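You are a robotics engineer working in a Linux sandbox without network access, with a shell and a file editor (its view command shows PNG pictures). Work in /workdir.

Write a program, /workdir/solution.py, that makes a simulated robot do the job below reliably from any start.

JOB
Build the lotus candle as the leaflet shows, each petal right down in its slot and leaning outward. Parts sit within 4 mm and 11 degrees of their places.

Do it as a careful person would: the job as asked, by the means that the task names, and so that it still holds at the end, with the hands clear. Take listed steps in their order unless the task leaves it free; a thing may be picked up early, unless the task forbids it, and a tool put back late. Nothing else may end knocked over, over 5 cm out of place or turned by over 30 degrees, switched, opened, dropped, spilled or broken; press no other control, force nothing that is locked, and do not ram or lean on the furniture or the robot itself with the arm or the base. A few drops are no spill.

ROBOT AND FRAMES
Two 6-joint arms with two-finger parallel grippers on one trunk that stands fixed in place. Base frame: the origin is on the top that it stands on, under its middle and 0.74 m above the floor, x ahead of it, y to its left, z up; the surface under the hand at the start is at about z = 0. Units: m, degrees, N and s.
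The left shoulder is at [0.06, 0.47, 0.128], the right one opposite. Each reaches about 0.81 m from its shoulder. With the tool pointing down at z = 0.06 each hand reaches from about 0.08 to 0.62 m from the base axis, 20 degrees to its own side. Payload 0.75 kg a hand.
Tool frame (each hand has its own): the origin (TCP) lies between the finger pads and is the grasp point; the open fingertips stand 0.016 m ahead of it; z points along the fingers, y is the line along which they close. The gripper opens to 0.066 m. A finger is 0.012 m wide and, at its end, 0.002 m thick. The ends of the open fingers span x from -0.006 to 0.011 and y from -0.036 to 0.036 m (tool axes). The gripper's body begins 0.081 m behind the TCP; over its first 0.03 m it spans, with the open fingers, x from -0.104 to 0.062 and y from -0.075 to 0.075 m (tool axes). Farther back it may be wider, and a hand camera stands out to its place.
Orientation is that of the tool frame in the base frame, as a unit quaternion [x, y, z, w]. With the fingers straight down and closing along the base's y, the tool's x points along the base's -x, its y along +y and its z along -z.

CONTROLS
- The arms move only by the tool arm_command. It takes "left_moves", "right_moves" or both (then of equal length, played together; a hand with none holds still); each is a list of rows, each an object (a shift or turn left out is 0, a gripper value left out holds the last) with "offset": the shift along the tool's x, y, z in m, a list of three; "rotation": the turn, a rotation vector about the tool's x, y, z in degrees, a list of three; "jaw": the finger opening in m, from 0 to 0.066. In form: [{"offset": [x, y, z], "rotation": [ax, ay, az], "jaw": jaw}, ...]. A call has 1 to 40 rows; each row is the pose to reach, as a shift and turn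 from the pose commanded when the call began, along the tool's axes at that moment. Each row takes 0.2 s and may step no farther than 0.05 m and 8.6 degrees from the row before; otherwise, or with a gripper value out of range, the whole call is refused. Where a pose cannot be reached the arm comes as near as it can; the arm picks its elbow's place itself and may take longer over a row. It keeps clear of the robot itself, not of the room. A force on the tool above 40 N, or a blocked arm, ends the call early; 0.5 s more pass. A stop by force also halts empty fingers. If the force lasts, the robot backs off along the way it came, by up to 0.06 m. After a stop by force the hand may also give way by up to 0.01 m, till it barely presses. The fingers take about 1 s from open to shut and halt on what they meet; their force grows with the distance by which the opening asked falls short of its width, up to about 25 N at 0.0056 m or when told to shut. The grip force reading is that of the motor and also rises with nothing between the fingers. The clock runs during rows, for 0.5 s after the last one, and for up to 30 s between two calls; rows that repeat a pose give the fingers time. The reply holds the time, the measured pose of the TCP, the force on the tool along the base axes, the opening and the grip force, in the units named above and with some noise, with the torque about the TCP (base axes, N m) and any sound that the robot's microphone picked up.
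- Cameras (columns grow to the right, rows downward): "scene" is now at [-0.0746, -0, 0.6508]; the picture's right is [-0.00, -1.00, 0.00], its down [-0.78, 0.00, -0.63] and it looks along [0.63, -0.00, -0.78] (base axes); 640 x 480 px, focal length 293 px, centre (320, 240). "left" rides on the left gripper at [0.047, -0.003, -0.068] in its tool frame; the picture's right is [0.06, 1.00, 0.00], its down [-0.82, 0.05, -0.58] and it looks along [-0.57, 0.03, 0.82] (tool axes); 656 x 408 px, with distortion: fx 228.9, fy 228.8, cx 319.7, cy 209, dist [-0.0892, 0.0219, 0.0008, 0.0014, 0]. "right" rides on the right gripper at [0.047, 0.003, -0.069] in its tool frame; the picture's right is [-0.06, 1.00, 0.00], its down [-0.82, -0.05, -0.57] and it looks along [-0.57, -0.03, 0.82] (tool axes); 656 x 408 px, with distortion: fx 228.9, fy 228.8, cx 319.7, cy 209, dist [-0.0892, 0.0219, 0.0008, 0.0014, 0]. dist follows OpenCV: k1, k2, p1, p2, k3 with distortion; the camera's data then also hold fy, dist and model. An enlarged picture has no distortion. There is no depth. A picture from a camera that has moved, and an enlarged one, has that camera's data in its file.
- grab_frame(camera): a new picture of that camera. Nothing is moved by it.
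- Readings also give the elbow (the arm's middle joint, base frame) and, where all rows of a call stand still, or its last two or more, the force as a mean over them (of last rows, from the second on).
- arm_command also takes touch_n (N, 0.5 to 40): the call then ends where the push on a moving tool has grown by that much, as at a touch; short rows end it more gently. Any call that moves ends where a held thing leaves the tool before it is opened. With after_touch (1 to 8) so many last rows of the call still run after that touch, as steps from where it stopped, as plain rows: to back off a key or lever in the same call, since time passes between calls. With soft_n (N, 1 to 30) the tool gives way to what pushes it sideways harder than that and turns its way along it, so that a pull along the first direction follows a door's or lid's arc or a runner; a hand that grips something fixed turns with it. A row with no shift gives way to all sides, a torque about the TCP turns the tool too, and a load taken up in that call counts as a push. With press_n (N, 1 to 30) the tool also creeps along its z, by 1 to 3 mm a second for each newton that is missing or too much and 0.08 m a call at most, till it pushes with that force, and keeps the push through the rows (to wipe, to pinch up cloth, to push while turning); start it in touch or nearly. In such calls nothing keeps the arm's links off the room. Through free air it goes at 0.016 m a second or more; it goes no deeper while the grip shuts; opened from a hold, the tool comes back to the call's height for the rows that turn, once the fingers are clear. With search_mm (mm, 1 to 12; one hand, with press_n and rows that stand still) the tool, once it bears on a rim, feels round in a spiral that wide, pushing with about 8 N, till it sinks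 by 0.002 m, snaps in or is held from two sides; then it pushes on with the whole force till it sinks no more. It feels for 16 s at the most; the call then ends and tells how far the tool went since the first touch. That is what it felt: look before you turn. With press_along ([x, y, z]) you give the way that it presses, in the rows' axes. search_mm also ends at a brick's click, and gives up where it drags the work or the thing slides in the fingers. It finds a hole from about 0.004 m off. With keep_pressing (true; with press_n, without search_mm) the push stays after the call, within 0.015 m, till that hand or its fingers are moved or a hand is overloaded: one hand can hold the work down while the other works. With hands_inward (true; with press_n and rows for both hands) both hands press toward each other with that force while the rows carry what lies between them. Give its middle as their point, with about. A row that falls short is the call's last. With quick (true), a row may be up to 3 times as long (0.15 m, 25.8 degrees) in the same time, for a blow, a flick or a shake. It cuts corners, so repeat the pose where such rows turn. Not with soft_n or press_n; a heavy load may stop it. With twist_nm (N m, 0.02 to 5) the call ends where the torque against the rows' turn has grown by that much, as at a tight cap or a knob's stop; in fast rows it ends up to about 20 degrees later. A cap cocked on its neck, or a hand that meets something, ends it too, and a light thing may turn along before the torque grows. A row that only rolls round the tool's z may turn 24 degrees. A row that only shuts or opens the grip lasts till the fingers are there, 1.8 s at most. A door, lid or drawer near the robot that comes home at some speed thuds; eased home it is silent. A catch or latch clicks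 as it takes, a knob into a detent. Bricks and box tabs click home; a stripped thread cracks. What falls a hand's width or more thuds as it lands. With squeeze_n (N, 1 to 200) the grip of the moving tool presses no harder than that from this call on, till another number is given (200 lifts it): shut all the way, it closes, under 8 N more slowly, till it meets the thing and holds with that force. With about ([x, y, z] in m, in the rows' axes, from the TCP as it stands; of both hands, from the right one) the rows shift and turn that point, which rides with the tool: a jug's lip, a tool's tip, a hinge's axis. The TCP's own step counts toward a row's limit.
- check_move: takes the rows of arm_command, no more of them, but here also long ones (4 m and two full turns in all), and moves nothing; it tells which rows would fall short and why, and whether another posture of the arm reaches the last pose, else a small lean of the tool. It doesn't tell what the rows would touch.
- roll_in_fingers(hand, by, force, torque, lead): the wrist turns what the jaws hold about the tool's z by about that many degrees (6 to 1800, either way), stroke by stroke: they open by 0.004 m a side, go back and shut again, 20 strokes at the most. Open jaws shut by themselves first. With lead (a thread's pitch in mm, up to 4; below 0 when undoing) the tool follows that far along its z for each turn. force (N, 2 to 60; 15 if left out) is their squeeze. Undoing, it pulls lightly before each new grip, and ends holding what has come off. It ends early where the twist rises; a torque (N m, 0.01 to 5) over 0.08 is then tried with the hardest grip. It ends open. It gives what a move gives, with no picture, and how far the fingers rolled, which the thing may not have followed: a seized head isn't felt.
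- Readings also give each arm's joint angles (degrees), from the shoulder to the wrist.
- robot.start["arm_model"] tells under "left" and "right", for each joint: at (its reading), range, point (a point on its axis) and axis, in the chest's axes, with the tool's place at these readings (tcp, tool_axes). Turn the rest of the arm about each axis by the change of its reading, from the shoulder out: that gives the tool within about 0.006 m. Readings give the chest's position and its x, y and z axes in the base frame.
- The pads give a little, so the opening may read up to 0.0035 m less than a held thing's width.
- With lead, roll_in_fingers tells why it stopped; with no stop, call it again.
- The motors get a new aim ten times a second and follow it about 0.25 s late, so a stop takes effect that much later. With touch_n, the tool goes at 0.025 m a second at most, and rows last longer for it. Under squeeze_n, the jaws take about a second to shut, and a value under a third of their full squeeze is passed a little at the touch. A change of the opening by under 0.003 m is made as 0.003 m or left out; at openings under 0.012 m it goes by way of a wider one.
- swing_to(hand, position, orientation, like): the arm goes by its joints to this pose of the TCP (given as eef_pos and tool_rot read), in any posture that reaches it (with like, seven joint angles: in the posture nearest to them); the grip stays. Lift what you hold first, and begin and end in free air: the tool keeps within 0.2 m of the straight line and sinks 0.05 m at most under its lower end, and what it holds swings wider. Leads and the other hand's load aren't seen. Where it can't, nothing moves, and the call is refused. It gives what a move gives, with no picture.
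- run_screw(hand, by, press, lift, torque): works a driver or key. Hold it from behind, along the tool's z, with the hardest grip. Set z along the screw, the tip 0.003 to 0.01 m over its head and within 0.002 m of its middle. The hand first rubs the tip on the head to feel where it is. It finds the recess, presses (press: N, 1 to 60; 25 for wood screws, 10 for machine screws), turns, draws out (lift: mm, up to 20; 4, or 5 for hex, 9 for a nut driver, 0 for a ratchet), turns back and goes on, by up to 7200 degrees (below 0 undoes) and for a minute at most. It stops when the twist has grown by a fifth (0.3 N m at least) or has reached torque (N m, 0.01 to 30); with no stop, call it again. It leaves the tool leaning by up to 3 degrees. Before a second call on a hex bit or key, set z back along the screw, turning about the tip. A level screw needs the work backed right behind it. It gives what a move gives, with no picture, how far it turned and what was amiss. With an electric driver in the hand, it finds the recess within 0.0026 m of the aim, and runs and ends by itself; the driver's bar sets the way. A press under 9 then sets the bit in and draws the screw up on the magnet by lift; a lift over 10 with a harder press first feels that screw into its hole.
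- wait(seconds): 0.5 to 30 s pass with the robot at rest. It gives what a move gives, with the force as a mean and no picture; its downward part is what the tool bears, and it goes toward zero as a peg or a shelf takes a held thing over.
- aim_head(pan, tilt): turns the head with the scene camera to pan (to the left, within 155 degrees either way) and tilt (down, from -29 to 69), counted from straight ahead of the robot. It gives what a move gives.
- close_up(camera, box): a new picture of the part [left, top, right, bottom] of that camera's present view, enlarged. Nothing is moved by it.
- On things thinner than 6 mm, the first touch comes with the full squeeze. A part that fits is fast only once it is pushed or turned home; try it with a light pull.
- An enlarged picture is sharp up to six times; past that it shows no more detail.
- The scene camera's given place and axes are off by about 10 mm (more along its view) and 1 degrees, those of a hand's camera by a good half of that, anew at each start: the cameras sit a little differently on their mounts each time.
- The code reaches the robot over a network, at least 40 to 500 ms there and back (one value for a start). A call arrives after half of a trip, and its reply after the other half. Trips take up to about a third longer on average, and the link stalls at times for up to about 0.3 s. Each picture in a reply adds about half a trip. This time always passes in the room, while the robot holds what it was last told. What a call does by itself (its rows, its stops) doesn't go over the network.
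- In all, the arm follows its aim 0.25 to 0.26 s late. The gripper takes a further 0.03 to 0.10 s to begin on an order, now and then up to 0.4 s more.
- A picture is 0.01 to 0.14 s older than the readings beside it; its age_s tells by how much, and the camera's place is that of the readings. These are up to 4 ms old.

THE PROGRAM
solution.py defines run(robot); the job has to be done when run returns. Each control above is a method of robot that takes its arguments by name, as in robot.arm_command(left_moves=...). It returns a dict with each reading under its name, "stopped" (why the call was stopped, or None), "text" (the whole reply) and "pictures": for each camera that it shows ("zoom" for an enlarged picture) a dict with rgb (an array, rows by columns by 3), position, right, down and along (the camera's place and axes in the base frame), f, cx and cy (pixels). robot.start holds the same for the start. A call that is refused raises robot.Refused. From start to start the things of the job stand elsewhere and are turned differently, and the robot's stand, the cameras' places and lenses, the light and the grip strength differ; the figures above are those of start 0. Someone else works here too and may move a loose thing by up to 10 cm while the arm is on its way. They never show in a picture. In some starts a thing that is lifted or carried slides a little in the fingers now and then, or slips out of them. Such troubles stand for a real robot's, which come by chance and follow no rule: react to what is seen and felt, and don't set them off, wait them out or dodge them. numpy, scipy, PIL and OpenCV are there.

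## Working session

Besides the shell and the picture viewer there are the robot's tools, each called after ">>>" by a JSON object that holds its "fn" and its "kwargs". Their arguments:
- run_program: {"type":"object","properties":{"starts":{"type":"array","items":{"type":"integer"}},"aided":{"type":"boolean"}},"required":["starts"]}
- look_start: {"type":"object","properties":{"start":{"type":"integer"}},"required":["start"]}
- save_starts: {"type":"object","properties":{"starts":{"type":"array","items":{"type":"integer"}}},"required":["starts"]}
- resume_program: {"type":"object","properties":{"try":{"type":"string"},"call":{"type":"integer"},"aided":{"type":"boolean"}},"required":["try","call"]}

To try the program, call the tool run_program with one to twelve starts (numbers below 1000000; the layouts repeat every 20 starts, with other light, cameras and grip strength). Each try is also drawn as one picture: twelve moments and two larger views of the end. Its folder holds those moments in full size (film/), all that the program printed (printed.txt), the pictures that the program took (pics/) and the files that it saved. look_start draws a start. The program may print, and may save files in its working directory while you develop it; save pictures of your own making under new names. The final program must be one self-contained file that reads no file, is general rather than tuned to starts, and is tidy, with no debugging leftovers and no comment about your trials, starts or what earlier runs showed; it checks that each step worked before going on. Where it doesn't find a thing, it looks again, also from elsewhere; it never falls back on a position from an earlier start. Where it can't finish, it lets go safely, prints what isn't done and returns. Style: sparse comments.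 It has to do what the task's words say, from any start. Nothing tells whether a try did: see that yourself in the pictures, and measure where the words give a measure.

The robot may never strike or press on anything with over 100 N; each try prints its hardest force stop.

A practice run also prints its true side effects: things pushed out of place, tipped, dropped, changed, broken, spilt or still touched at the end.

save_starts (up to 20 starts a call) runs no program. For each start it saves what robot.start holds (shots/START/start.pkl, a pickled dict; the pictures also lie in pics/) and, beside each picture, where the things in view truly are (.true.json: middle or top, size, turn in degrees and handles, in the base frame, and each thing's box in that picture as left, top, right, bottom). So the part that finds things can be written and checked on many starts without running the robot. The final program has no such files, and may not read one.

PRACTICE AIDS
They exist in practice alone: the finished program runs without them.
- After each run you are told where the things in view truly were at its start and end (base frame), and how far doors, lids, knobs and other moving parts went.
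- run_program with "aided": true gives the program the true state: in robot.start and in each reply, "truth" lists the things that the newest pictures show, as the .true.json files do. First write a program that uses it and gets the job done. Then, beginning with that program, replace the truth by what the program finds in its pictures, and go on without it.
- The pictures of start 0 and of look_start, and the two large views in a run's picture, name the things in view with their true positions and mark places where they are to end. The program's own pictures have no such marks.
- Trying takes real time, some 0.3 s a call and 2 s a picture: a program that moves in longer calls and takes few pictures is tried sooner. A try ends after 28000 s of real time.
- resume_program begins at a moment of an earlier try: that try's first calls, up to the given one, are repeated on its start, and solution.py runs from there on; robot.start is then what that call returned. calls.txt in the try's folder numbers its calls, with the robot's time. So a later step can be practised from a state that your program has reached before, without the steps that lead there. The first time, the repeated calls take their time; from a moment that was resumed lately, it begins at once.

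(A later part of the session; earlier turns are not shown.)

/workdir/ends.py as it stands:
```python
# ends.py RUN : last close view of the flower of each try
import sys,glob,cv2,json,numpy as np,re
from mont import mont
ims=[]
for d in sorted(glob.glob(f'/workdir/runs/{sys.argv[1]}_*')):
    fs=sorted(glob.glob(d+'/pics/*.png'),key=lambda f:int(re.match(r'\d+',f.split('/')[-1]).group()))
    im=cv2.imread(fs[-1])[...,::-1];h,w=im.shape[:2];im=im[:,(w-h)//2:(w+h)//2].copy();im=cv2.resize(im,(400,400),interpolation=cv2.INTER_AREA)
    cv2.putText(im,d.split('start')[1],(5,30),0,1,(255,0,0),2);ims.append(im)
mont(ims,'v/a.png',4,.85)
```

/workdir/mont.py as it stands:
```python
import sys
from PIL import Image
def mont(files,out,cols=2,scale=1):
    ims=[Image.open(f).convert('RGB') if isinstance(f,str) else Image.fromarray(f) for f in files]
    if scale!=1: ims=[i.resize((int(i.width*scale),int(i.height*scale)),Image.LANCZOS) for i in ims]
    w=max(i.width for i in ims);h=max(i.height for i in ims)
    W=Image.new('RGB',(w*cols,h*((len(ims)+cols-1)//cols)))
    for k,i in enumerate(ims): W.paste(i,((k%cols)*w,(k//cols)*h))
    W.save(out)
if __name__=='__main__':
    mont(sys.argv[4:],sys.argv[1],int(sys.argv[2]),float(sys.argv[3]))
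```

>>> {"fn": "run_program", "kwargs": {"starts": [81,83,84,85,86,87,88,89,90,91]}}

```text
start 81: the program ran to its end; ended at 1935 s after 833 calls; force stops 0; side effects: none; picture: runs/034_start81/film.png
truly, at the start (base frame, m): lotus base middle [0.286, 0.048, 0.026], turned -81.0 degrees; lotus petal middle [0.233, 0.366, 0.035], turned -90.0 degrees; lotus petal middle [0.233, 0.296, 0.035], turned -90.0 degrees; lotus petal middle [0.232, 0.226, 0.035], turned -90.0 degrees; lotus petal middle [0.288, 0.437, 0.002], turned 177.0 degrees; lotus petal middle [0.303, 0.296, 0.035], turned -90.0 degrees; lotus petal middle [0.302, 0.226, 0.035], turned -90.0 degrees; lotus petal middle [0.463, 0.396, 0.002], turned -161.0 degrees; lotus petal middle [0.372, 0.243, 0.035], turned -90.0 degrees; lotus petal middle [0.138, -0.207, 0.039], turned -71.0 degrees; lotus petal middle [0.16, -0.274, 0.039], turned -71.0 degrees; lotus petal middle [0.183, -0.34, 0.039], turned -71.0 degrees; lotus petal middle [0.204, -0.185, 0.039], turned -71.0 degrees; lotus petal middle [0.227, -0.251, 0.039], turned -71.0 degrees; lotus petal middle [0.249, -0.317, 0.039], turned -71.0 degrees; lotus petal middle [0.261, -0.156, 0.038], turned -71.0 degrees
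truly, at the end (base frame, m): lotus base middle [0.286, 0.048, 0.026], turned -81.0 degrees; lotus petal middle [0.306, 0.135, 0.04], turned -13.0 degrees; lotus petal middle [0.334, -0.028, 0.04], turned -148.0 degrees; lotus petal middle [0.21, 0.001, 0.04], turned 122.0 degrees; lotus petal middle [0.266, -0.039, 0.04], turned 167.0 degrees; lotus petal middle [0.241, 0.125, 0.041], turned 32.0 degrees; lotus petal middle [0.199, 0.069, 0.04], turned 77.0 degrees; lotus petal middle [0.374, 0.028, 0.04], turned -103.0 degrees; lotus petal middle [0.363, 0.095, 0.04], turned -58.0 degrees; lotus petal middle [0.346, 0.058, 0.057], turned -81.0 degrees; lotus petal middle [0.227, 0.039, 0.057], turned 99.0 degrees; lotus petal middle [0.325, 0.002, 0.057], turned -141.0 degrees; lotus petal middle [0.265, -0.008, 0.057], turned 159.0 degrees; lotus petal middle [0.308, 0.104, 0.057], turned -21.0 degrees; lotus petal middle [0.248, 0.094, 0.057], turned 39.0 degrees; lotus petal middle [0.38, 0.168, 0.014], turned 0.0 degrees
DROP blue 7 [218. 131. 126.] from base 104
Trouble: dropped
DROP pink 8 [181. -80. 144.] from base 164
Trouble: dropped
DROP pink 12 [ 311. -135.  182.] from base 186
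Trouble: dropped
DROP white 17 [273.  43. 120.] from base 10
Trouble: dropped
Trouble: no white petal where one was seen
Trouble: no white petal where one was seen
Trouble: no white petal where one was seen
Trouble: no white petal where one was seen
Trouble: no white petal where one was seen
Trouble: no white petal where one was seen
Trouble: no white petal where one was seen
Trouble: no white petal where one was seen
Trouble: no white petal where one was seen
Trouble: no white petal where one was seen
Trouble: no white petal where one was seen
Trouble: no white petal where one was seen
Giving up: no white petal where one was seen
Not seated: white petal 2, white petal 3, candle 1
time 1935 calls 833 seated 16

start 83: the program ran to its end; ended at 1253 s after 673 calls; force stops 0; side effects: none; picture: runs/034_start83/film.png
truly, at the start (base frame, m): lotus base middle [0.287, -0.074, 0.026], turned -88.0 degrees; lotus petal middle [0.231, 0.261, 0.035], turned -86.0 degrees; lotus petal middle [0.236, 0.191, 0.035], turned -86.0 degrees; lotus petal middle [0.241, 0.121, 0.035], turned -86.0 degrees; lotus petal middle [0.132, 0.338, 0.002], turned -32.0 degrees; lotus petal middle [0.306, 0.196, 0.035], turned -86.0 degrees; lotus petal middle [0.311, 0.126, 0.035], turned -86.0 degrees; lotus petal middle [0.277, 0.429, 0.002], turned 41.0 degrees; lotus petal middle [0.38, 0.148, 0.035], turned -86.0 degrees; lotus petal middle [0.215, -0.245, 0.021], turned -91.0 degrees; lotus petal middle [0.239, -0.319, 0.039], turned -90.0 degrees; lotus petal middle [0.239, -0.389, 0.039], turned -90.0 degrees; lotus petal middle [0.31, -0.249, 0.039], turned -90.0 degrees; lotus petal middle [0.309, -0.319, 0.039], turned -90.0 degrees; lotus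 petal middle [0.309, -0.389, 0.039], turned -90.0 degrees; lotus petal middle [0.373, -0.241, 0.038], turned -90.0 degrees
truly, at the end (base frame, m): lotus base middle [0.287, -0.074, 0.026], turned -88.0 degrees; lotus petal middle [0.249, 0.008, 0.04], turned 25.0 degrees; lotus petal middle [0.317, 0.01, 0.04], turned -20.0 degrees; lotus petal middle [0.202, -0.043, 0.04], turned 70.0 degrees; lotus petal middle [0.37, -0.105, 0.04], turned -110.0 degrees; lotus petal middle [0.368, -0.036, 0.04], turned -65.0 degrees; lotus petal middle [0.205, -0.111, 0.04], turned 115.0 degrees; lotus petal middle [0.256, -0.158, 0.04], turned 160.0 degrees; lotus petal middle [0.325, -0.155, 0.04], turned -155.0 degrees; lotus petal middle [0.259, -0.127, 0.057], turned 152.0 degrees; lotus petal middle [0.314, -0.021, 0.057], turned -28.0 degrees; lotus petal middle [0.254, -0.023, 0.057], turned 32.0 degrees; lotus petal middle [0.227, -0.076, 0.057], turned 92.0 degrees; lotus petal middle [0.346, -0.071, 0.057], turned -88.0 degrees; lotus petal middle [0.319, -0.124, 0.057], turned -148.0 degrees; lotus petal middle [0.309, -0.05, 0.069], turned -43.0 degrees
DROP blue 2 [281. -16. 111.] from base 57
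Trouble: dropped
DROP pink 10 [ 276. -313.  140.] from base 241
Trouble: dropped
DROP pink 11 [ 156. -219.  107.] from base 197
Trouble: dropped
The pink petal is not as expected; looking again.
DROP white 16 [ 354. -211.  116.] from base 153
Trouble: dropped
The lotus candle is built.
time 1252 calls 673 seated 19

start 84: the program ran to its end; ended at 1235 s after 662 calls; force stops 0; side effects: none; picture: runs/034_start84/film.png
truly, at the start (base frame, m): lotus base middle [0.333, 0.007, 0.026], turned -95.0 degrees; lotus petal middle [0.27, 0.327, 0.035], turned -92.0 degrees; lotus petal middle [0.267, 0.257, 0.035], turned -92.0 degrees; lotus petal middle [0.264, 0.187, 0.035], turned -92.0 degrees; lotus petal middle [0.382, 0.392, 0.002], turned -165.0 degrees; lotus petal middle [0.337, 0.254, 0.035], turned -92.0 degrees; lotus petal middle [0.334, 0.184, 0.035], turned -92.0 degrees; lotus petal middle [0.552, 0.226, 0.004], turned 179.0 degrees; lotus petal middle [0.405, 0.199, 0.035], turned -92.0 degrees; lotus petal middle [0.151, -0.239, 0.039], turned -71.0 degrees; lotus petal middle [0.174, -0.305, 0.039], turned -71.0 degrees; lotus petal middle [0.196, -0.372, 0.039], turned -71.0 degrees; lotus petal middle [0.218, -0.216, 0.039], turned -71.0 degrees; lotus petal middle [0.24, -0.283, 0.039], turned -71.0 degrees; lotus petal middle [0.262, -0.349, 0.039], turned -71.0 degrees; lotus petal middle [0.275, -0.188, 0.038], turned -71.0 degrees
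truly, at the end (base frame, m): lotus base middle [0.333, 0.007, 0.026], turned -95.0 degrees; lotus petal middle [0.248, -0.02, 0.04], turned 107.0 degrees; lotus petal middle [0.419, 0.034, 0.04], turned -73.0 degrees; lotus petal middle [0.306, 0.093, 0.04], turned 17.0 degrees; lotus petal middle [0.292, -0.072, 0.04], turned 152.0 degrees; lotus petal middle [0.375, 0.087, 0.04], turned -28.0 degrees; lotus petal middle [0.254, 0.049, 0.04], turned 62.0 degrees; lotus petal middle [0.413, -0.034, 0.04], turned -118.0 degrees; lotus petal middle [0.36, -0.078, 0.04], turned -163.0 degrees; lotus petal middle [0.299, -0.042, 0.057], turned 145.0 degrees; lotus petal middle [0.359, -0.047, 0.057], turned -155.0 degrees; lotus petal middle [0.393, 0.002, 0.057], turned -95.0 degrees; lotus petal middle [0.368, 0.057, 0.057], turned -35.0 degrees; lotus petal middle [0.273, 0.013, 0.057], turned 85.0 degrees; lotus petal middle [0.308, 0.062, 0.057], turned 25.0 degrees; lotus petal middle [0.312, 0.033, 0.069], turned 40.0 degrees
DROP blue 6 [389. 422.  83.] from base 419
Trouble: dropped
DROP pink 10 [ 210. -355.  128.] from base 384
Trouble: dropped
DROP pink 13 [ 374. -180.  100.] from base 188
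Trouble: dropped
DROP white 15 [ 293. -240.  113.] from base 251
Trouble: dropped
The lotus candle is built.
time 1234 calls 662 seated 19

start 85: the program ran to its end; ended at 1691 s after 729 calls; force stops 0; side effects: none; picture: runs/034_start85/film.png
truly, at the start (base frame, m): lotus base middle [0.345, -0.021, 0.026], turned -95.0 degrees; lotus petal middle [0.288, 0.326, 0.035], turned -90.0 degrees; lotus petal middle [0.224, 0.263, 0.002], turned -19.0 degrees; lotus petal middle [0.287, 0.186, 0.035], turned -90.0 degrees; lotus petal middle [0.358, 0.326, 0.035], turned -90.0 degrees; lotus petal middle [0.357, 0.256, 0.035], turned -90.0 degrees; lotus petal middle [0.357, 0.186, 0.035], turned -90.0 degrees; lotus petal middle [0.369, 0.447, 0.002], turned -62.0 degrees; lotus petal middle [0.427, 0.203, 0.035], turned -90.0 degrees; lotus petal middle [0.247, -0.214, 0.039], turned -92.0 degrees; lotus petal middle [0.245, -0.284, 0.039], turned -92.0 degrees; lotus petal middle [0.243, -0.354, 0.039], turned -92.0 degrees; lotus petal middle [0.317, -0.216, 0.039], turned -92.0 degrees; lotus petal middle [0.315, -0.286, 0.039], turned -92.0 degrees; lotus petal middle [0.313, -0.356, 0.039], turned -92.0 degrees; lotus petal middle [0.381, -0.21, 0.038], turned -92.0 degrees
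truly, at the end (base frame, m): lotus base middle [0.345, -0.021, 0.026], turned -95.0 degrees; lotus petal middle [0.317, 0.064, 0.04], turned 18.0 degrees; lotus petal middle [0.424, -0.062, 0.04], turned -117.0 degrees; lotus petal middle [0.265, 0.02, 0.04], turned 63.0 degrees; lotus petal middle [0.386, 0.059, 0.04], turned -27.0 degrees; lotus petal middle [0.26, -0.049, 0.04], turned 108.0 degrees; lotus petal middle [0.304, -0.101, 0.04], turned 153.0 degrees; lotus petal middle [0.373, -0.106, 0.04], turned -162.0 degrees; lotus petal middle [0.43, 0.007, 0.04], turned -72.0 degrees; lotus petal middle [0.319, 0.033, 0.057], turned 25.0 degrees; lotus petal middle [0.285, -0.016, 0.057], turned 85.0 degrees; lotus petal middle [0.371, -0.075, 0.057], turned -155.0 degrees; lotus petal middle [0.405, -0.025, 0.057], turned -95.0 degrees; lotus petal middle [0.379, 0.029, 0.057], turned -35.0 degrees; lotus petal middle [0.311, -0.07, 0.057], turned 145.0 degrees; lotus petal middle [0.323, 0.004, 0.069], turned 40.0 degrees
DROP blue 7 [402. -49. 112.] from base 68
Trouble: dropped
DROP pink 8 [297. -18. 113.] from base 45
Trouble: dropped
DROP pink 12 [ 363. -196.  154.] from base 179
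Trouble: dropped
DROP white 17 [ 447. -162.  145.] from base 178
Trouble: dropped
The lotus candle is built.
time 1687 calls 729 seated 19

start 86: the program ran to its end; ended at 1444 s after 710 calls; force stops 0; side effects: none; picture: runs/034_start86/film.png
truly, at the start (base frame, m): lotus base middle [0.347, 0.004, 0.026], turned -92.0 degrees; lotus petal middle [0.232, 0.36, 0.035], turned -109.0 degrees; lotus petal middle [0.209, 0.294, 0.035], turned -109.0 degrees; lotus petal middle [0.187, 0.228, 0.035], turned -109.0 degrees; lotus petal middle [0.298, 0.338, 0.035], turned -109.0 degrees; lotus petal middle [0.276, 0.272, 0.035], turned -109.0 degrees; lotus petal middle [0.253, 0.205, 0.035], turned -109.0 degrees; lotus petal middle [0.466, 0.361, 0.002], turned 115.0 degrees; lotus petal middle [0.325, 0.199, 0.035], turned -109.0 degrees; lotus petal middle [0.272, -0.198, 0.039], turned -100.0 degrees; lotus petal middle [0.233, -0.262, 0.021], turned -92.0 degrees; lotus petal middle [0.248, -0.336, 0.039], turned -100.0 degrees; lotus petal middle [0.341, -0.211, 0.039], turned -100.0 degrees; lotus petal middle [0.329, -0.279, 0.039], turned -100.0 degrees; lotus petal middle [0.317, -0.348, 0.039], turned -100.0 degrees; lotus petal middle [0.405, -0.213, 0.038], turned -100.0 degrees
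truly, at the end (base frame, m): lotus base middle [0.347, 0.004, 0.026], turned -92.0 degrees; lotus petal middle [0.384, 0.085, 0.04], turned -24.0 degrees; lotus petal middle [0.378, -0.08, 0.04], turned -159.0 degrees; lotus petal middle [0.43, 0.035, 0.04], turned -69.0 degrees; lotus petal middle [0.265, 0.04, 0.04], turned 66.0 degrees; lotus petal middle [0.263, -0.028, 0.04], turned 111.0 degrees; lotus petal middle [0.315, 0.087, 0.04], turned 21.0 degrees; lotus petal middle [0.31, -0.078, 0.04], turned 156.0 degrees; lotus petal middle [0.428, -0.033, 0.04], turned -114.0 degrees; lotus petal middle [0.315, -0.048, 0.057], turned 148.0 degrees; lotus petal middle [0.407, 0.002, 0.057], turned -92.0 degrees; lotus petal middle [0.287, 0.006, 0.057], turned 88.0 degrees; lotus petal middle [0.375, -0.049, 0.057], turned -152.0 degrees; lotus petal middle [0.318, 0.056, 0.057], turned 28.0 degrees; lotus petal middle [0.378, 0.054, 0.057], turned -32.0 degrees; lotus petal middle [0.325, 0.027, 0.07], turned 43.0 degrees
DROP blue 0 [288. -17. 115.] from base 64
Trouble: dropped
DROP pink 8 [ 317. -111.  132.] from base 118
Trouble: dropped
DROP pink 12 [ 268. -208.  100.] from base 226
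Trouble: dropped
DROP white 15 [389. -64. 119.] from base 78
Trouble: dropped
Trouble: the grip missed the white petal
The white petal is not as expected; looking again.
The lotus candle is built.
time 1443 calls 710 seated 19

start 87: the program ran to its end; ended at 1163 s after 609 calls; force stops 0; side effects: none; picture: runs/034_start87/film.png
truly, at the start (base frame, m): lotus base middle [0.297, -0.04, 0.026], turned -90.0 degrees; lotus petal middle [0.111, 0.271, 0.035], turned -75.0 degrees; lotus petal middle [0.129, 0.204, 0.035], turned -75.0 degrees; lotus petal middle [0.148, 0.136, 0.035], turned -75.0 degrees; lotus petal middle [0.178, 0.29, 0.035], turned -75.0 degrees; lotus petal middle [0.197, 0.222, 0.035], turned -75.0 degrees; lotus petal middle [0.215, 0.155, 0.035], turned -75.0 degrees; lotus petal middle [0.535, 0.241, 0.002], turned -72.0 degrees; lotus petal middle [0.278, 0.19, 0.035], turned -75.0 degrees; lotus petal middle [0.164, -0.236, 0.002], turned -152.0 degrees; lotus petal middle [0.232, -0.337, 0.039], turned -83.0 degrees; lotus petal middle [0.241, -0.406, 0.039], turned -83.0 degrees; lotus petal middle [0.293, -0.259, 0.039], turned -83.0 degrees; lotus petal middle [0.302, -0.328, 0.039], turned -83.0 degrees; lotus petal middle [0.31, -0.398, 0.039], turned -83.0 degrees; lotus petal middle [0.355, -0.242, 0.038], turned -83.0 degrees
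truly, at the end (base frame, m): lotus base middle [0.297, -0.04, 0.026], turned -90.0 degrees; lotus petal middle [0.214, -0.075, 0.04], turned 113.0 degrees; lotus petal middle [0.332, -0.123, 0.04], turned -157.0 degrees; lotus petal middle [0.379, -0.006, 0.04], turned -67.0 degrees; lotus petal middle [0.379, -0.075, 0.04], turned -112.0 degrees; lotus petal middle [0.214, -0.007, 0.04], turned 68.0 degrees; lotus petal middle [0.33, 0.043, 0.04], turned -22.0 degrees; lotus petal middle [0.263, -0.123, 0.04], turned 158.0 degrees; lotus petal middle [0.262, 0.042, 0.04], turned 23.0 degrees; lotus petal middle [0.267, 0.012, 0.057], turned 30.0 degrees; lotus petal middle [0.326, 0.012, 0.057], turned -30.0 degrees; lotus petal middle [0.237, -0.04, 0.057], turned 90.0 degrees; lotus petal middle [0.267, -0.093, 0.057], turned 150.0 degrees; lotus petal middle [0.327, -0.092, 0.057], turned -150.0 degrees; lotus petal middle [0.357, -0.04, 0.057], turned -90.0 degrees; lotus petal middle [0.273, -0.017, 0.069], turned 45.0 degrees
DROP blue 6 [149. 230. 129.] from base 307
Trouble: dropped
DROP pink 9 [275. -81. 120.] from base 51
Trouble: dropped
DROP pink 12 [266. -81. 222.] from base 57
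Trouble: dropped
DROP white 16 [ 350. -387.  118.] from base 353
Trouble: dropped
The lotus candle is built.
time 1162 calls 609 seated 19

start 88: the program ran to its end; ended at 3440 s after 1397 calls; force stops 0; side effects: none; picture: runs/034_start88/film.png
truly, at the start (base frame, m): lotus base middle [0.287, 0.015, 0.026], turned -89.0 degrees; lotus petal middle [0.241, 0.356, 0.035], turned -83.0 degrees; lotus petal middle [0.249, 0.286, 0.035], turned -83.0 degrees; lotus petal middle [0.257, 0.217, 0.035], turned -83.0 degrees; lotus petal middle [0.305, 0.399, 0.019], turned -132.0 degrees; lotus petal middle [0.319, 0.294, 0.035], turned -83.0 degrees; lotus petal middle [0.327, 0.225, 0.035], turned -83.0 degrees; lotus petal middle [0.476, 0.278, 0.002], turned -174.0 degrees; lotus petal middle [0.394, 0.25, 0.035], turned -83.0 degrees; lotus petal middle [0.232, -0.194, 0.039], turned -106.0 degrees; lotus petal middle [0.214, -0.261, 0.039], turned -106.0 degrees; lotus petal middle [0.195, -0.329, 0.039], turned -106.0 degrees; lotus petal middle [0.3, -0.213, 0.039], turned -106.0 degrees; lotus petal middle [0.281, -0.28, 0.039], turned -106.0 degrees; lotus petal middle [0.262, -0.348, 0.039], turned -106.0 degrees; lotus petal middle [0.363, -0.221, 0.038], turned -106.0 degrees
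truly, at the end (base frame, m): lotus base middle [0.287, 0.015, 0.026], turned -89.0 degrees; lotus petal middle [0.324, -0.067, 0.04], turned -156.0 degrees; lotus petal middle [0.369, 0.051, 0.04], turned -66.0 degrees; lotus petal middle [0.251, 0.096, 0.04], turned 24.0 degrees; lotus petal middle [0.371, -0.017, 0.04], turned -111.0 degrees; lotus petal middle [0.205, -0.02, 0.04], turned 114.0 degrees; lotus petal middle [0.32, 0.098, 0.04], turned -21.0 degrees; lotus petal middle [0.255, -0.069, 0.04], turned 159.0 degrees; lotus petal middle [0.204, 0.047, 0.04], turned 69.0 degrees; lotus petal middle [0.227, 0.013, 0.057], turned 91.0 degrees; lotus petal middle [0.316, 0.067, 0.057], turned -29.0 degrees; lotus petal middle [0.259, -0.038, 0.057], turned 151.0 degrees; lotus petal middle [0.319, -0.036, 0.057], turned -149.0 degrees; lotus petal middle [0.347, 0.016, 0.057], turned -89.0 degrees; lotus petal middle [0.256, 0.066, 0.057], turned 31.0 degrees; lotus petal middle [0.263, 0.037, 0.069], turned 46.0 degrees
DROP blue 6 [277. 416. 114.] from base 402
Trouble: dropped
DROP pink 10 [ 268. -276.   73.] from base 290
Trouble: dropped
DROP pink 13 [262. -27. 113.] from base 46
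Trouble: dropped
Trouble: the grip missed the pink petal
DROP white 16 [ 338. -214.  121.] from base 234
Trouble: dropped
The lotus candle is built.
time 3435 calls 1397 seated 19

start 89: the program ran to its end; ended at 1139 s after 625 calls; force stops 0; side effects: none; picture: runs/034_start89/film.png
truly, at the start (base frame, m): lotus base middle [0.335, -0.095, 0.026], turned -84.0 degrees; lotus petal middle [0.276, 0.23, 0.035], turned -90.0 degrees; lotus petal middle [0.276, 0.16, 0.035], turned -90.0 degrees; lotus petal middle [0.276, 0.09, 0.035], turned -90.0 degrees; lotus petal middle [0.255, 0.348, 0.002], turned 42.0 degrees; lotus petal middle [0.346, 0.16, 0.035], turned -90.0 degrees; lotus petal middle [0.346, 0.09, 0.035], turned -90.0 degrees; lotus petal middle [0.47, 0.311, 0.002], turned -172.0 degrees; lotus petal middle [0.416, 0.107, 0.035], turned -90.0 degrees; lotus petal middle [0.237, -0.308, 0.039], turned -92.0 degrees; lotus petal middle [0.235, -0.378, 0.039], turned -92.0 degrees; lotus petal middle [0.233, -0.448, 0.039], turned -92.0 degrees; lotus petal middle [0.307, -0.31, 0.039], turned -92.0 degrees; lotus petal middle [0.305, -0.38, 0.039], turned -92.0 degrees; lotus petal middle [0.303, -0.45, 0.039], turned -92.0 degrees; lotus petal middle [0.37, -0.303, 0.038], turned -92.0 degrees
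truly, at the end (base frame, m): lotus base middle [0.335, -0.095, 0.026], turned -84.0 degrees; lotus petal middle [0.31, -0.181, 0.04], turned 163.0 degrees; lotus petal middle [0.25, -0.07, 0.04], turned 73.0 degrees; lotus petal middle [0.414, -0.053, 0.04], turned -62.0 degrees; lotus petal middle [0.421, -0.121, 0.04], turned -107.0 degrees; lotus petal middle [0.362, -0.01, 0.04], turned -17.0 degrees; lotus petal middle [0.257, -0.138, 0.04], turned 118.0 degrees; lotus petal middle [0.378, -0.174, 0.04], turned -152.0 degrees; lotus petal middle [0.293, -0.016, 0.04], turned 28.0 degrees; lotus petal middle [0.36, -0.04, 0.057], turned -24.0 degrees; lotus petal middle [0.371, -0.144, 0.057], turned -144.0 degrees; lotus petal middle [0.395, -0.089, 0.057], turned -84.0 degrees; lotus petal middle [0.301, -0.046, 0.057], turned 36.0 degrees; lotus petal middle [0.311, -0.15, 0.057], turned 156.0 degrees; lotus petal middle [0.276, -0.102, 0.057], turned 96.0 degrees; lotus petal middle [0.356, -0.07, 0.069], turned -39.0 degrees
DROP blue 1 [296.  79. 130.] from base 179
Trouble: dropped
DROP pink 8 [ 275. -182.  131.] from base 103
Trouble: dropped
DROP pink 13 [ 288. -380.  112.] from base 287
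Trouble: dropped
DROP white 17 [ 359. -127.  114.] from base 41
Trouble: dropped
The lotus candle is built.
time 1137 calls 625 seated 19

start 90: the program ran to its end; ended at 1569 s after 805 calls; force stops 0; side effects: none; picture: runs/034_start90/film.png
truly, at the start (base frame, m): lotus base middle [0.29, -0.094, 0.026], turned -90.0 degrees; lotus petal middle [0.276, 0.23, 0.035], turned -90.0 degrees; lotus petal middle [0.14, 0.057, 0.002], turned 129.0 degrees; lotus petal middle [0.276, 0.09, 0.035], turned -90.0 degrees; lotus petal middle [0.202, 0.304, 0.002], turned 180.0 degrees; lotus petal middle [0.346, 0.16, 0.035], turned -90.0 degrees; lotus petal middle [0.346, 0.09, 0.035], turned -90.0 degrees; lotus petal middle [0.439, 0.175, 0.019], turned 118.0 degrees; lotus petal middle [0.416, 0.107, 0.035], turned -90.0 degrees; lotus petal middle [0.189, -0.288, 0.002], turned -82.0 degrees; lotus petal middle [0.281, -0.369, 0.039], turned -93.0 degrees; lotus petal middle [0.227, -0.441, 0.015], turned -114.0 degrees; lotus petal middle [0.355, -0.303, 0.039], turned -93.0 degrees; lotus petal middle [0.351, -0.373, 0.039], turned -93.0 degrees; lotus petal middle [0.348, -0.443, 0.039], turned -93.0 degrees; lotus petal middle [0.418, -0.297, 0.038], turned -93.0 degrees
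truly, at the end (base frame, m): lotus base middle [0.29, -0.094, 0.026], turned -90.0 degrees; lotus petal middle [0.256, -0.011, 0.04], turned 22.0 degrees; lotus petal middle [0.324, -0.012, 0.04], turned -23.0 degrees; lotus petal middle [0.207, -0.128, 0.04], turned 112.0 degrees; lotus petal middle [0.324, -0.177, 0.04], turned -158.0 degrees; lotus petal middle [0.255, -0.177, 0.04], turned 157.0 degrees; lotus petal middle [0.372, -0.06, 0.04], turned -68.0 degrees; lotus petal middle [0.372, -0.13, 0.04], turned -113.0 degrees; lotus petal middle [0.207, -0.06, 0.04], turned 67.0 degrees; lotus petal middle [0.35, -0.094, 0.057], turned -90.0 degrees; lotus petal middle [0.259, -0.146, 0.057], turned 150.0 degrees; lotus petal middle [0.26, -0.042, 0.057], turned 30.0 degrees; lotus petal middle [0.32, -0.042, 0.057], turned -30.0 degrees; lotus petal middle [0.32, -0.146, 0.057], turned -150.0 degrees; lotus petal middle [0.23, -0.094, 0.057], turned 90.0 degrees; lotus petal middle [0.313, -0.118, 0.069], turned -135.0 degrees
DROP blue 5 [322. -24. 113.] from base 74
Trouble: dropped
DROP pink 8 [ 318. -285.  134.] from base 194
Trouble: dropped
DROP pink 12 [ 291. -338.  132.] from base 246
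Trouble: dropped
Trouble: the grip missed the pink petal
Trouble: the grip missed the pink petal
DROP white 14 [ 419. -296.   73.] from base 239
Trouble: dropped
The lotus candle is built.
time 1567 calls 805 seated 19

start 91: the program ran to its end; ended at 1596 s after 787 calls; force stops 0; side effects: none; picture: runs/034_start91/film.png
truly, at the start (base frame, m): lotus base middle [0.355, -0.092, 0.026], turned -92.0 degrees; lotus petal middle [0.24, 0.255, 0.002], turned 140.0 degrees; lotus petal middle [0.302, 0.145, 0.035], turned -89.0 degrees; lotus petal middle [0.304, 0.075, 0.035], turned -89.0 degrees; lotus petal middle [0.333, 0.319, 0.002], turned -107.0 degrees; lotus petal middle [0.372, 0.147, 0.035], turned -89.0 degrees; lotus petal middle [0.374, 0.077, 0.035], turned -89.0 degrees; lotus petal middle [0.461, 0.226, 0.019], turned 69.0 degrees; lotus petal middle [0.443, 0.096, 0.035], turned -89.0 degrees; lotus petal middle [0.294, -0.307, 0.039], turned -96.0 degrees; lotus petal middle [0.286, -0.376, 0.039], turned -96.0 degrees; lotus petal middle [0.278, -0.446, 0.039], turned -96.0 degrees; lotus petal middle [0.363, -0.314, 0.039], turned -96.0 degrees; lotus petal middle [0.356, -0.384, 0.039], turned -96.0 degrees; lotus petal middle [0.348, -0.454, 0.039], turned -96.0 degrees; lotus petal middle [0.427, -0.313, 0.038], turned -96.0 degrees
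truly, at the end (base frame, m): lotus base middle [0.355, -0.092, 0.026], turned -92.0 degrees; lotus petal middle [0.271, -0.124, 0.04], turned 110.0 degrees; lotus petal middle [0.274, -0.055, 0.04], turned 65.0 degrees; lotus petal middle [0.386, -0.177, 0.04], turned -160.0 degrees; lotus petal middle [0.439, -0.062, 0.04], turned -70.0 degrees; lotus petal middle [0.393, -0.011, 0.04], turned -25.0 degrees; lotus petal middle [0.316, -0.173, 0.04], turned 155.0 degrees; lotus petal middle [0.436, -0.13, 0.04], turned -115.0 degrees; lotus petal middle [0.324, -0.008, 0.04], turned 20.0 degrees; lotus petal middle [0.387, -0.042, 0.057], turned -32.0 degrees; lotus petal middle [0.295, -0.09, 0.057], turned 88.0 degrees; lotus petal middle [0.383, -0.145, 0.057], turned -152.0 degrees; lotus petal middle [0.415, -0.094, 0.057], turned -92.0 degrees; lotus petal middle [0.323, -0.143, 0.057], turned 148.0 degrees; lotus petal middle [0.327, -0.039, 0.057], turned 28.0 degrees; lotus petal middle [0.379, -0.07, 0.069], turned -47.0 degrees
DROP blue 3 [168.  25. 104.] from base 218
Trouble: dropped
Trouble: no blue petal where one was seen
DROP pink 9 [ 341. -192.  119.] from base 99
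Trouble: dropped
DROP pink 11 [ 405. -111.  117.] from base 56
Trouble: dropped
DROP white 15 [ 408. -202.  112.] from base 123
Trouble: dropped
The lotus candle is built.
time 1594 calls 787 seated 19
```

```bash
cd /workdir; python ends.py 034; grep -nE "DROP|identify|plan|lay|seat |>>|survey|CALL|search|push|make_room|part_at" runs/034_start81/dev.txt | cut -c1-190 | awk '/DROP/{f++} f>=4' | head -50
```

```text
424:1283.6 #589 DROP
427:1286.7 #591 >> Trouble: dropped
430:1295.8 #601 survey 1s v205 2 whL(264,38) waL(131,-63) seated 17
432:1308.2 #605    part_at 0.42
433:1308.2 #605    part_at 0.42
434:1308.2 #605 identify 7s [206, 207] None
435:1308.2 #605 >> Trouble: no white petal where one was seen
438:1322.7 #615 survey 2s v210 2 whL(264,38) waL(131,-63) seated 17
440:1335.1 #619    part_at 0.41
441:1335.1 #619    part_at 0.41
442:1335.1 #619 identify 7s [211, 212] None
443:1335.1 #619 >> Trouble: no white petal where one was seen
446:1349.8 #629 survey 2s v215 2 whL(264,38) waL(131,-63) seated 17
448:1362.9 #633    part_at 0.45
449:1362.9 #633    part_at 0.32
450:1362.9 #633    part_at 0.45
451:1362.9 #633 identify 7s [216, 217] None
452:1362.9 #633 >> Trouble: no white petal where one was seen
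455:1380.3 #643 survey 2s v220 2 whL(264,38) waL(131,-63) seated 17
457:1392.8 #647    part_at 0.47
458:1392.8 #647    part_at 0.47
459:1392.8 #647 identify 7s [221, 222] None
460:1392.8 #647 >> Trouble: no white petal where one was seen
463:1408.9 #657 survey 2s v225 2 waL(131,-63) seated 17
464:1408.9 #657 plan 0s None
465:1408.9 #657 plan 0s None
466:1408.9 #657 search 
468:1452.7 #668 identify 0s [228, 229] None
469:1452.7 #668 >> Trouble: no white petal where one was seen
472:1462.2 #678 survey 2s v232 2 waL(131,-63) seated 17
473:1462.2 #678 plan 0s None
474:1462.2 #678 plan 0s None
475:1462.2 #678 search 
477:1504.7 #689 identify 0s [235, 236] None
478:1504.7 #689 >> Trouble: no white petal where one was seen
481:1514.9 #699 survey 2s v239 2 waL(131,-63) seated 17
482:1514.9 #699 plan 0s None
483:1514.9 #699 plan 0s None
484:1514.9 #699 search 
486:1558.5 #710 identify 0s [243, 244] None
487:1558.5 #710 >> Trouble: no white petal where one was seen
490:1568.8 #720 survey 1s v247 2 waL(131,-63) seated 17
491:1568.8 #720 plan 0s None
492:1568.8 #720 plan 0s None
493:1568.8 #720 search 
495:1607.5 #730 identify 0s [251, 252] None
496:1607.5 #730 >> Trouble: no white petal where one was seen
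499:1620.7 #741 survey 2s v255 2 waL(131,-63) seated 17
500:1620.7 #741 plan 0s None
501:1620.7 #741 plan 0s None
```

View /workdir/v/a.png

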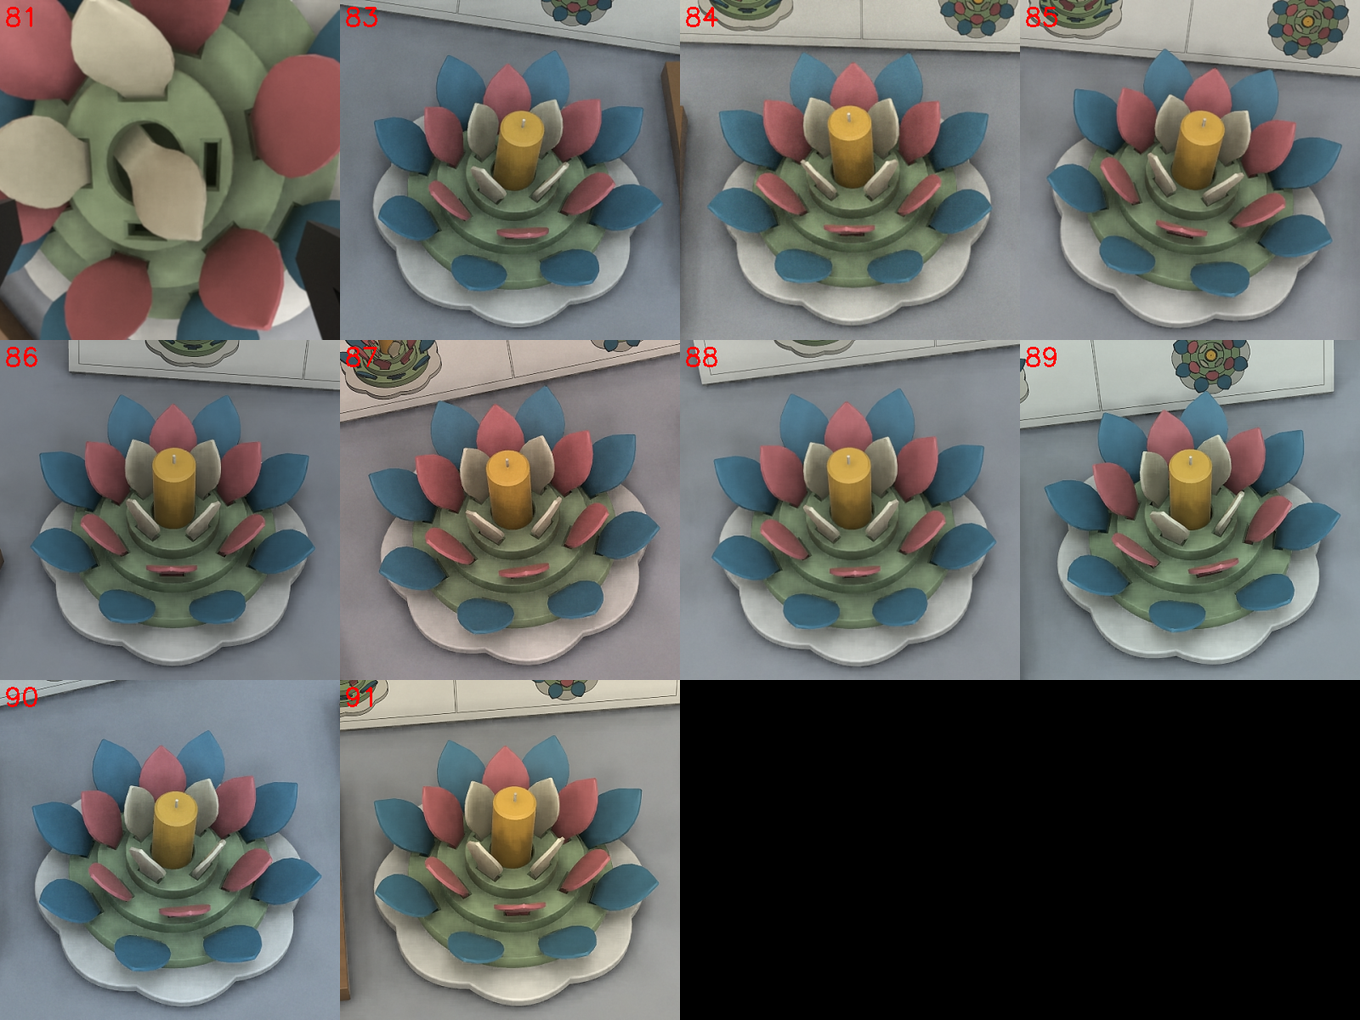

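```bash
cd /workdir && grep -nE "DROP|identify|plan|lay|seat |>>|survey|CALL|search|push|make_room|part_at" runs/034_start81/dev.txt | cut -c1-190 | awk '/DROP/{f++} f>=4' | sed -n 51,100p; sed -n 1,40p src/base.py
```

```text
502:1620.7 #741 search 
504:1668.0 #752 identify 0s [258, 259] None
505:1668.0 #752 >> Trouble: no white petal where one was seen
508:1677.5 #762 survey 1s v262 2 waL(131,-63) seated 17
509:1677.5 #762 plan 0s None
510:1677.5 #762 plan 0s None
511:1677.5 #762 search 
513:1725.1 #772 identify 0s [266, 267] None
514:1725.1 #772 >> Trouble: no white petal where one was seen
517:1736.5 #782 survey 1s v270 2 waL(132,-64) seated 17
518:1736.5 #782 plan 0s None
519:1736.5 #782 plan 0s None
520:1736.5 #782 search 
522:1778.1 #793 identify 0s [273, 274] None
523:1778.1 #793 >> Trouble: no white petal where one was seen
526:1788.2 #803 survey 1s v277 2 waL(131,-63) seated 17
527:1788.2 #803 plan 0s None
528:1788.2 #803 plan 0s None
529:1788.2 #803 search 
531:1830.2 #813    part_at 0.61
532:1830.2 #813 identify 4s [281, 282] ('[296.6 54.3 40.8|26.4 -61.2 1.2]', False)
533:1830.2 #813 plan 2s None
534:1830.2 #813 plan 4s None
535:1830.2 #813 make_room 
539:1873.1 #820 lay [373.1 141.1 2.2|89.7 59.0 -0.0]
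543:1914.6 #830    part_at 0.49
544:1914.6 #830    part_at 0.49
545:1914.6 #830 identify 10s [286, 287] None
546:1914.6 #830 >> Trouble: no white petal where one was seen
547:1914.6 #830 >> Giving up: no white petal where one was seen
548:1934.6 #833 >> Not seated: white petal 2, white petal 3, candle 1


# ---------------------------------------------------------------- the lotus base

RINGS = {"blue": (8, 69 * MM, 26 * MM, 22.5 * DEG), "pink": (6, 47 * MM, 39 * MM, 0.0),
         "white": (4, 27 * MM, 52 * MM, 45 * DEG)}
TIERS = [(109 * MM, 9 * MM), (80.8 * MM, 26 * MM), (58 * MM, 39 * MM), (36 * MM, 52 * MM)]
SLOT_HALF = np.array([2.7, 8.4]) * MM
CHAMFER = 1.53 * MM
HOLE_RADIUS = 16.4 * MM


def slot_pose(kind, index):
    """Mouth of a slot in the base's frame, x pointing outward."""
    count, radius, top, phase = RINGS.get(kind, (1, 0.0, TIERS[-1][1], 0.0))
    return rz(phase + 2 * math.pi * index / count) @ shift(radius, 0, top)


def circle(count):
    angles = np.arange(count) * 2 * math.pi / count
    return np.c_[np.cos(angles), np.sin(angles), np.zeros(count)]


def level_tangents(outward):
    return np.cross([0, 0, 1.0], outward)


class BaseModel:
    def __init__(self):
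        mouth, outward = [], []
        for side in (1, -1):
            for y in np.linspace(-6.5, 6.5, 5) * MM:
                mouth.append([side * SLOT_HALF[0], y, 0])
                outward.append([side, 0, 0])
            for x in (-1.3 * MM, 1.3 * MM):
                mouth.append([x, side * SLOT_HALF[1], 0])
                outward.append([0, side, 0])
        self.slots = [(kind, i) for kind in RINGS for i in range(RINGS[kind][0])]
        poses = [slot_pose(*slot) for slot in self.slots]
        walls = np.vstack([apply(T, mouth) for T in poses] + [circle(32) * HOLE_RADIUS + [0, 0, TIERS[-1][1]]])
```

```bash
cd /workdir && grep -nE "DROP|identify|plan|lay|seat |>>|CALL|search|push|make_room" runs/034_start88/dev.txt | cut -c1-170 | awk '/DROP/{f++} f>=3' | sed -n 1,60p
```

```text
304:1021.7 #430 DROP
307:1025.3 #432 >> Trouble: dropped
313:1053.7 #447 identify 1s [153, 154] ('[259.5 -36.4 42.7|-85.9 66.0 85.9]', False)
314:1053.7 #447 plan 2s None
315:1053.7 #447 plan 11s w48 left L [259.5 -36.4 42.7|-85.9 66.0 85.9]->('table', ('pink', 4)) p-75 k4.0 c11.9 open13
319:1096.7 #458 >> Trouble: the grip missed the pink petal
325:1128.7 #473 identify 1s [159, 160] ('[236.7 -44.9 28.6|53.0 87.3 -155.1]', False)
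326:1128.7 #473 plan 2s None
327:1128.7 #473 plan 4s None
328:1128.7 #473 make_room 
332:1177.1 #482 lay [100.0 -110.0 0.5|30.0 0.0 0.0]
337:1222.4 #491 identify 1s [164, 165] ('[236.4 -45.1 29.6|51.8 86.3 -156.4]', False)
338:1222.4 #491 plan 2s None
339:1222.4 #491 plan 4s None
340:1222.4 #491 make_room 
344:1257.2 #498 lay [120.0 266.2 1.6|-90.0 38.8 0.0]
350:1280.1 #511 plan 3s w41 left L [120.0 269.1 2.0|-90.0 53.9 0.0]->('blue', 5) p-15 k4.0 c6.0 open13
352:1294.4 #513 plan 0s w41 left L [117.8 265.5 1.5|-89.4 52.6 -0.6]->('blue', 5) p-10 k0.0 c1.4 open13
356:1306.5 #519 seat ('blue', 5)
367:1330.8 #533 >> The blue petal is seated (13 of 19).
372:1355.0 #545 identify 1s [183, 184] ('[236.7 -45.1 29.0|47.2 87.0 -160.8]', False)
373:1355.0 #545 plan 2s None
374:1355.0 #545 plan 3s None
375:1355.0 #545 make_room 
379:1382.3 #551 lay [120.0 266.2 1.6|-90.0 38.8 0.0]
385:1405.2 #564 plan 0s w41 left L [120.0 269.1 2.0|-90.0 53.9 0.0]->('blue', 5) p-20 k0.3 c2.1 open13
389:1424.5 #570 seat ('blue', 5)
404:1459.5 #590 >> The blue petal is seated (13 of 19).
409:1483.6 #602 identify 1s [203, 204] ('[236.7 -45.0 28.4|50.6 87.5 -157.6]', False)
410:1483.6 #602 plan 2s None
411:1483.6 #602 plan 3s None
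412:1483.6 #602 make_room 
416:1510.7 #608 lay [120.0 266.2 1.6|-90.0 38.8 0.0]
423:1533.7 #621 plan 0s w41 left L [120.0 269.1 2.0|-90.0 53.9 0.0]->('blue', 5) p-20 k0.3 c2.1 open13
427:1555.9 #629 seat ('blue', 5)
439:1585.5 #645 >> The blue petal is seated (13 of 19).
444:1609.9 #657 identify 1s [222, 223] ('[236.7 -44.9 28.9|56.1 87.0 -152.2]', False)
445:1609.9 #657 plan 2s None
446:1609.9 #657 plan 3s None
447:1609.9 #657 make_room 
451:1637.5 #663 lay [120.0 266.2 1.6|-90.0 38.8 0.0]
458:1660.5 #676 plan 0s w41 left L [120.0 269.1 2.0|-90.0 53.9 0.0]->('blue', 5) p-20 k0.3 c2.1 open13
462:1682.2 #683 seat ('blue', 5)
473:1705.4 #694 >> The blue petal is seated (13 of 19).
478:1729.9 #706 identify 1s [240, 241] ('[236.8 -44.8 28.9|57.1 86.9 -151.2]', False)
479:1729.9 #706 plan 2s None
480:1729.9 #706 plan 3s None
481:1729.9 #706 make_room 
485:1757.1 #712 lay [120.0 266.2 1.6|-90.0 38.8 0.0]
490:1780.3 #725 plan 0s w41 left L [120.0 269.1 2.0|-90.0 53.9 0.0]->('blue', 5) p-20 k0.3 c2.1 open13
494:1804.9 #734 seat ('blue', 5)
509:1833.0 #749 >> The blue petal is seated (13 of 19).
514:1857.2 #761 identify 2s [259, 260] ('[236.8 -44.9 28.3|52.1 87.6 -156.2]', False)
515:1857.2 #761 plan 2s None
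516:1857.2 #761 plan 3s None
517:1857.2 #761 make_room 
521:1885.7 #767 lay [120.0 266.2 1.6|-90.0 38.8 0.0]
528:1908.6 #780 plan 2s w41 left L [120.0 269.1 2.0|-90.0 53.9 0.0]->('blue', 5) p-15 k4.0 c6.7 open13
532:1931.2 #787 seat ('blue', 5)
542:1951.1 #798 >> The blue petal is seated (13 of 19).
```

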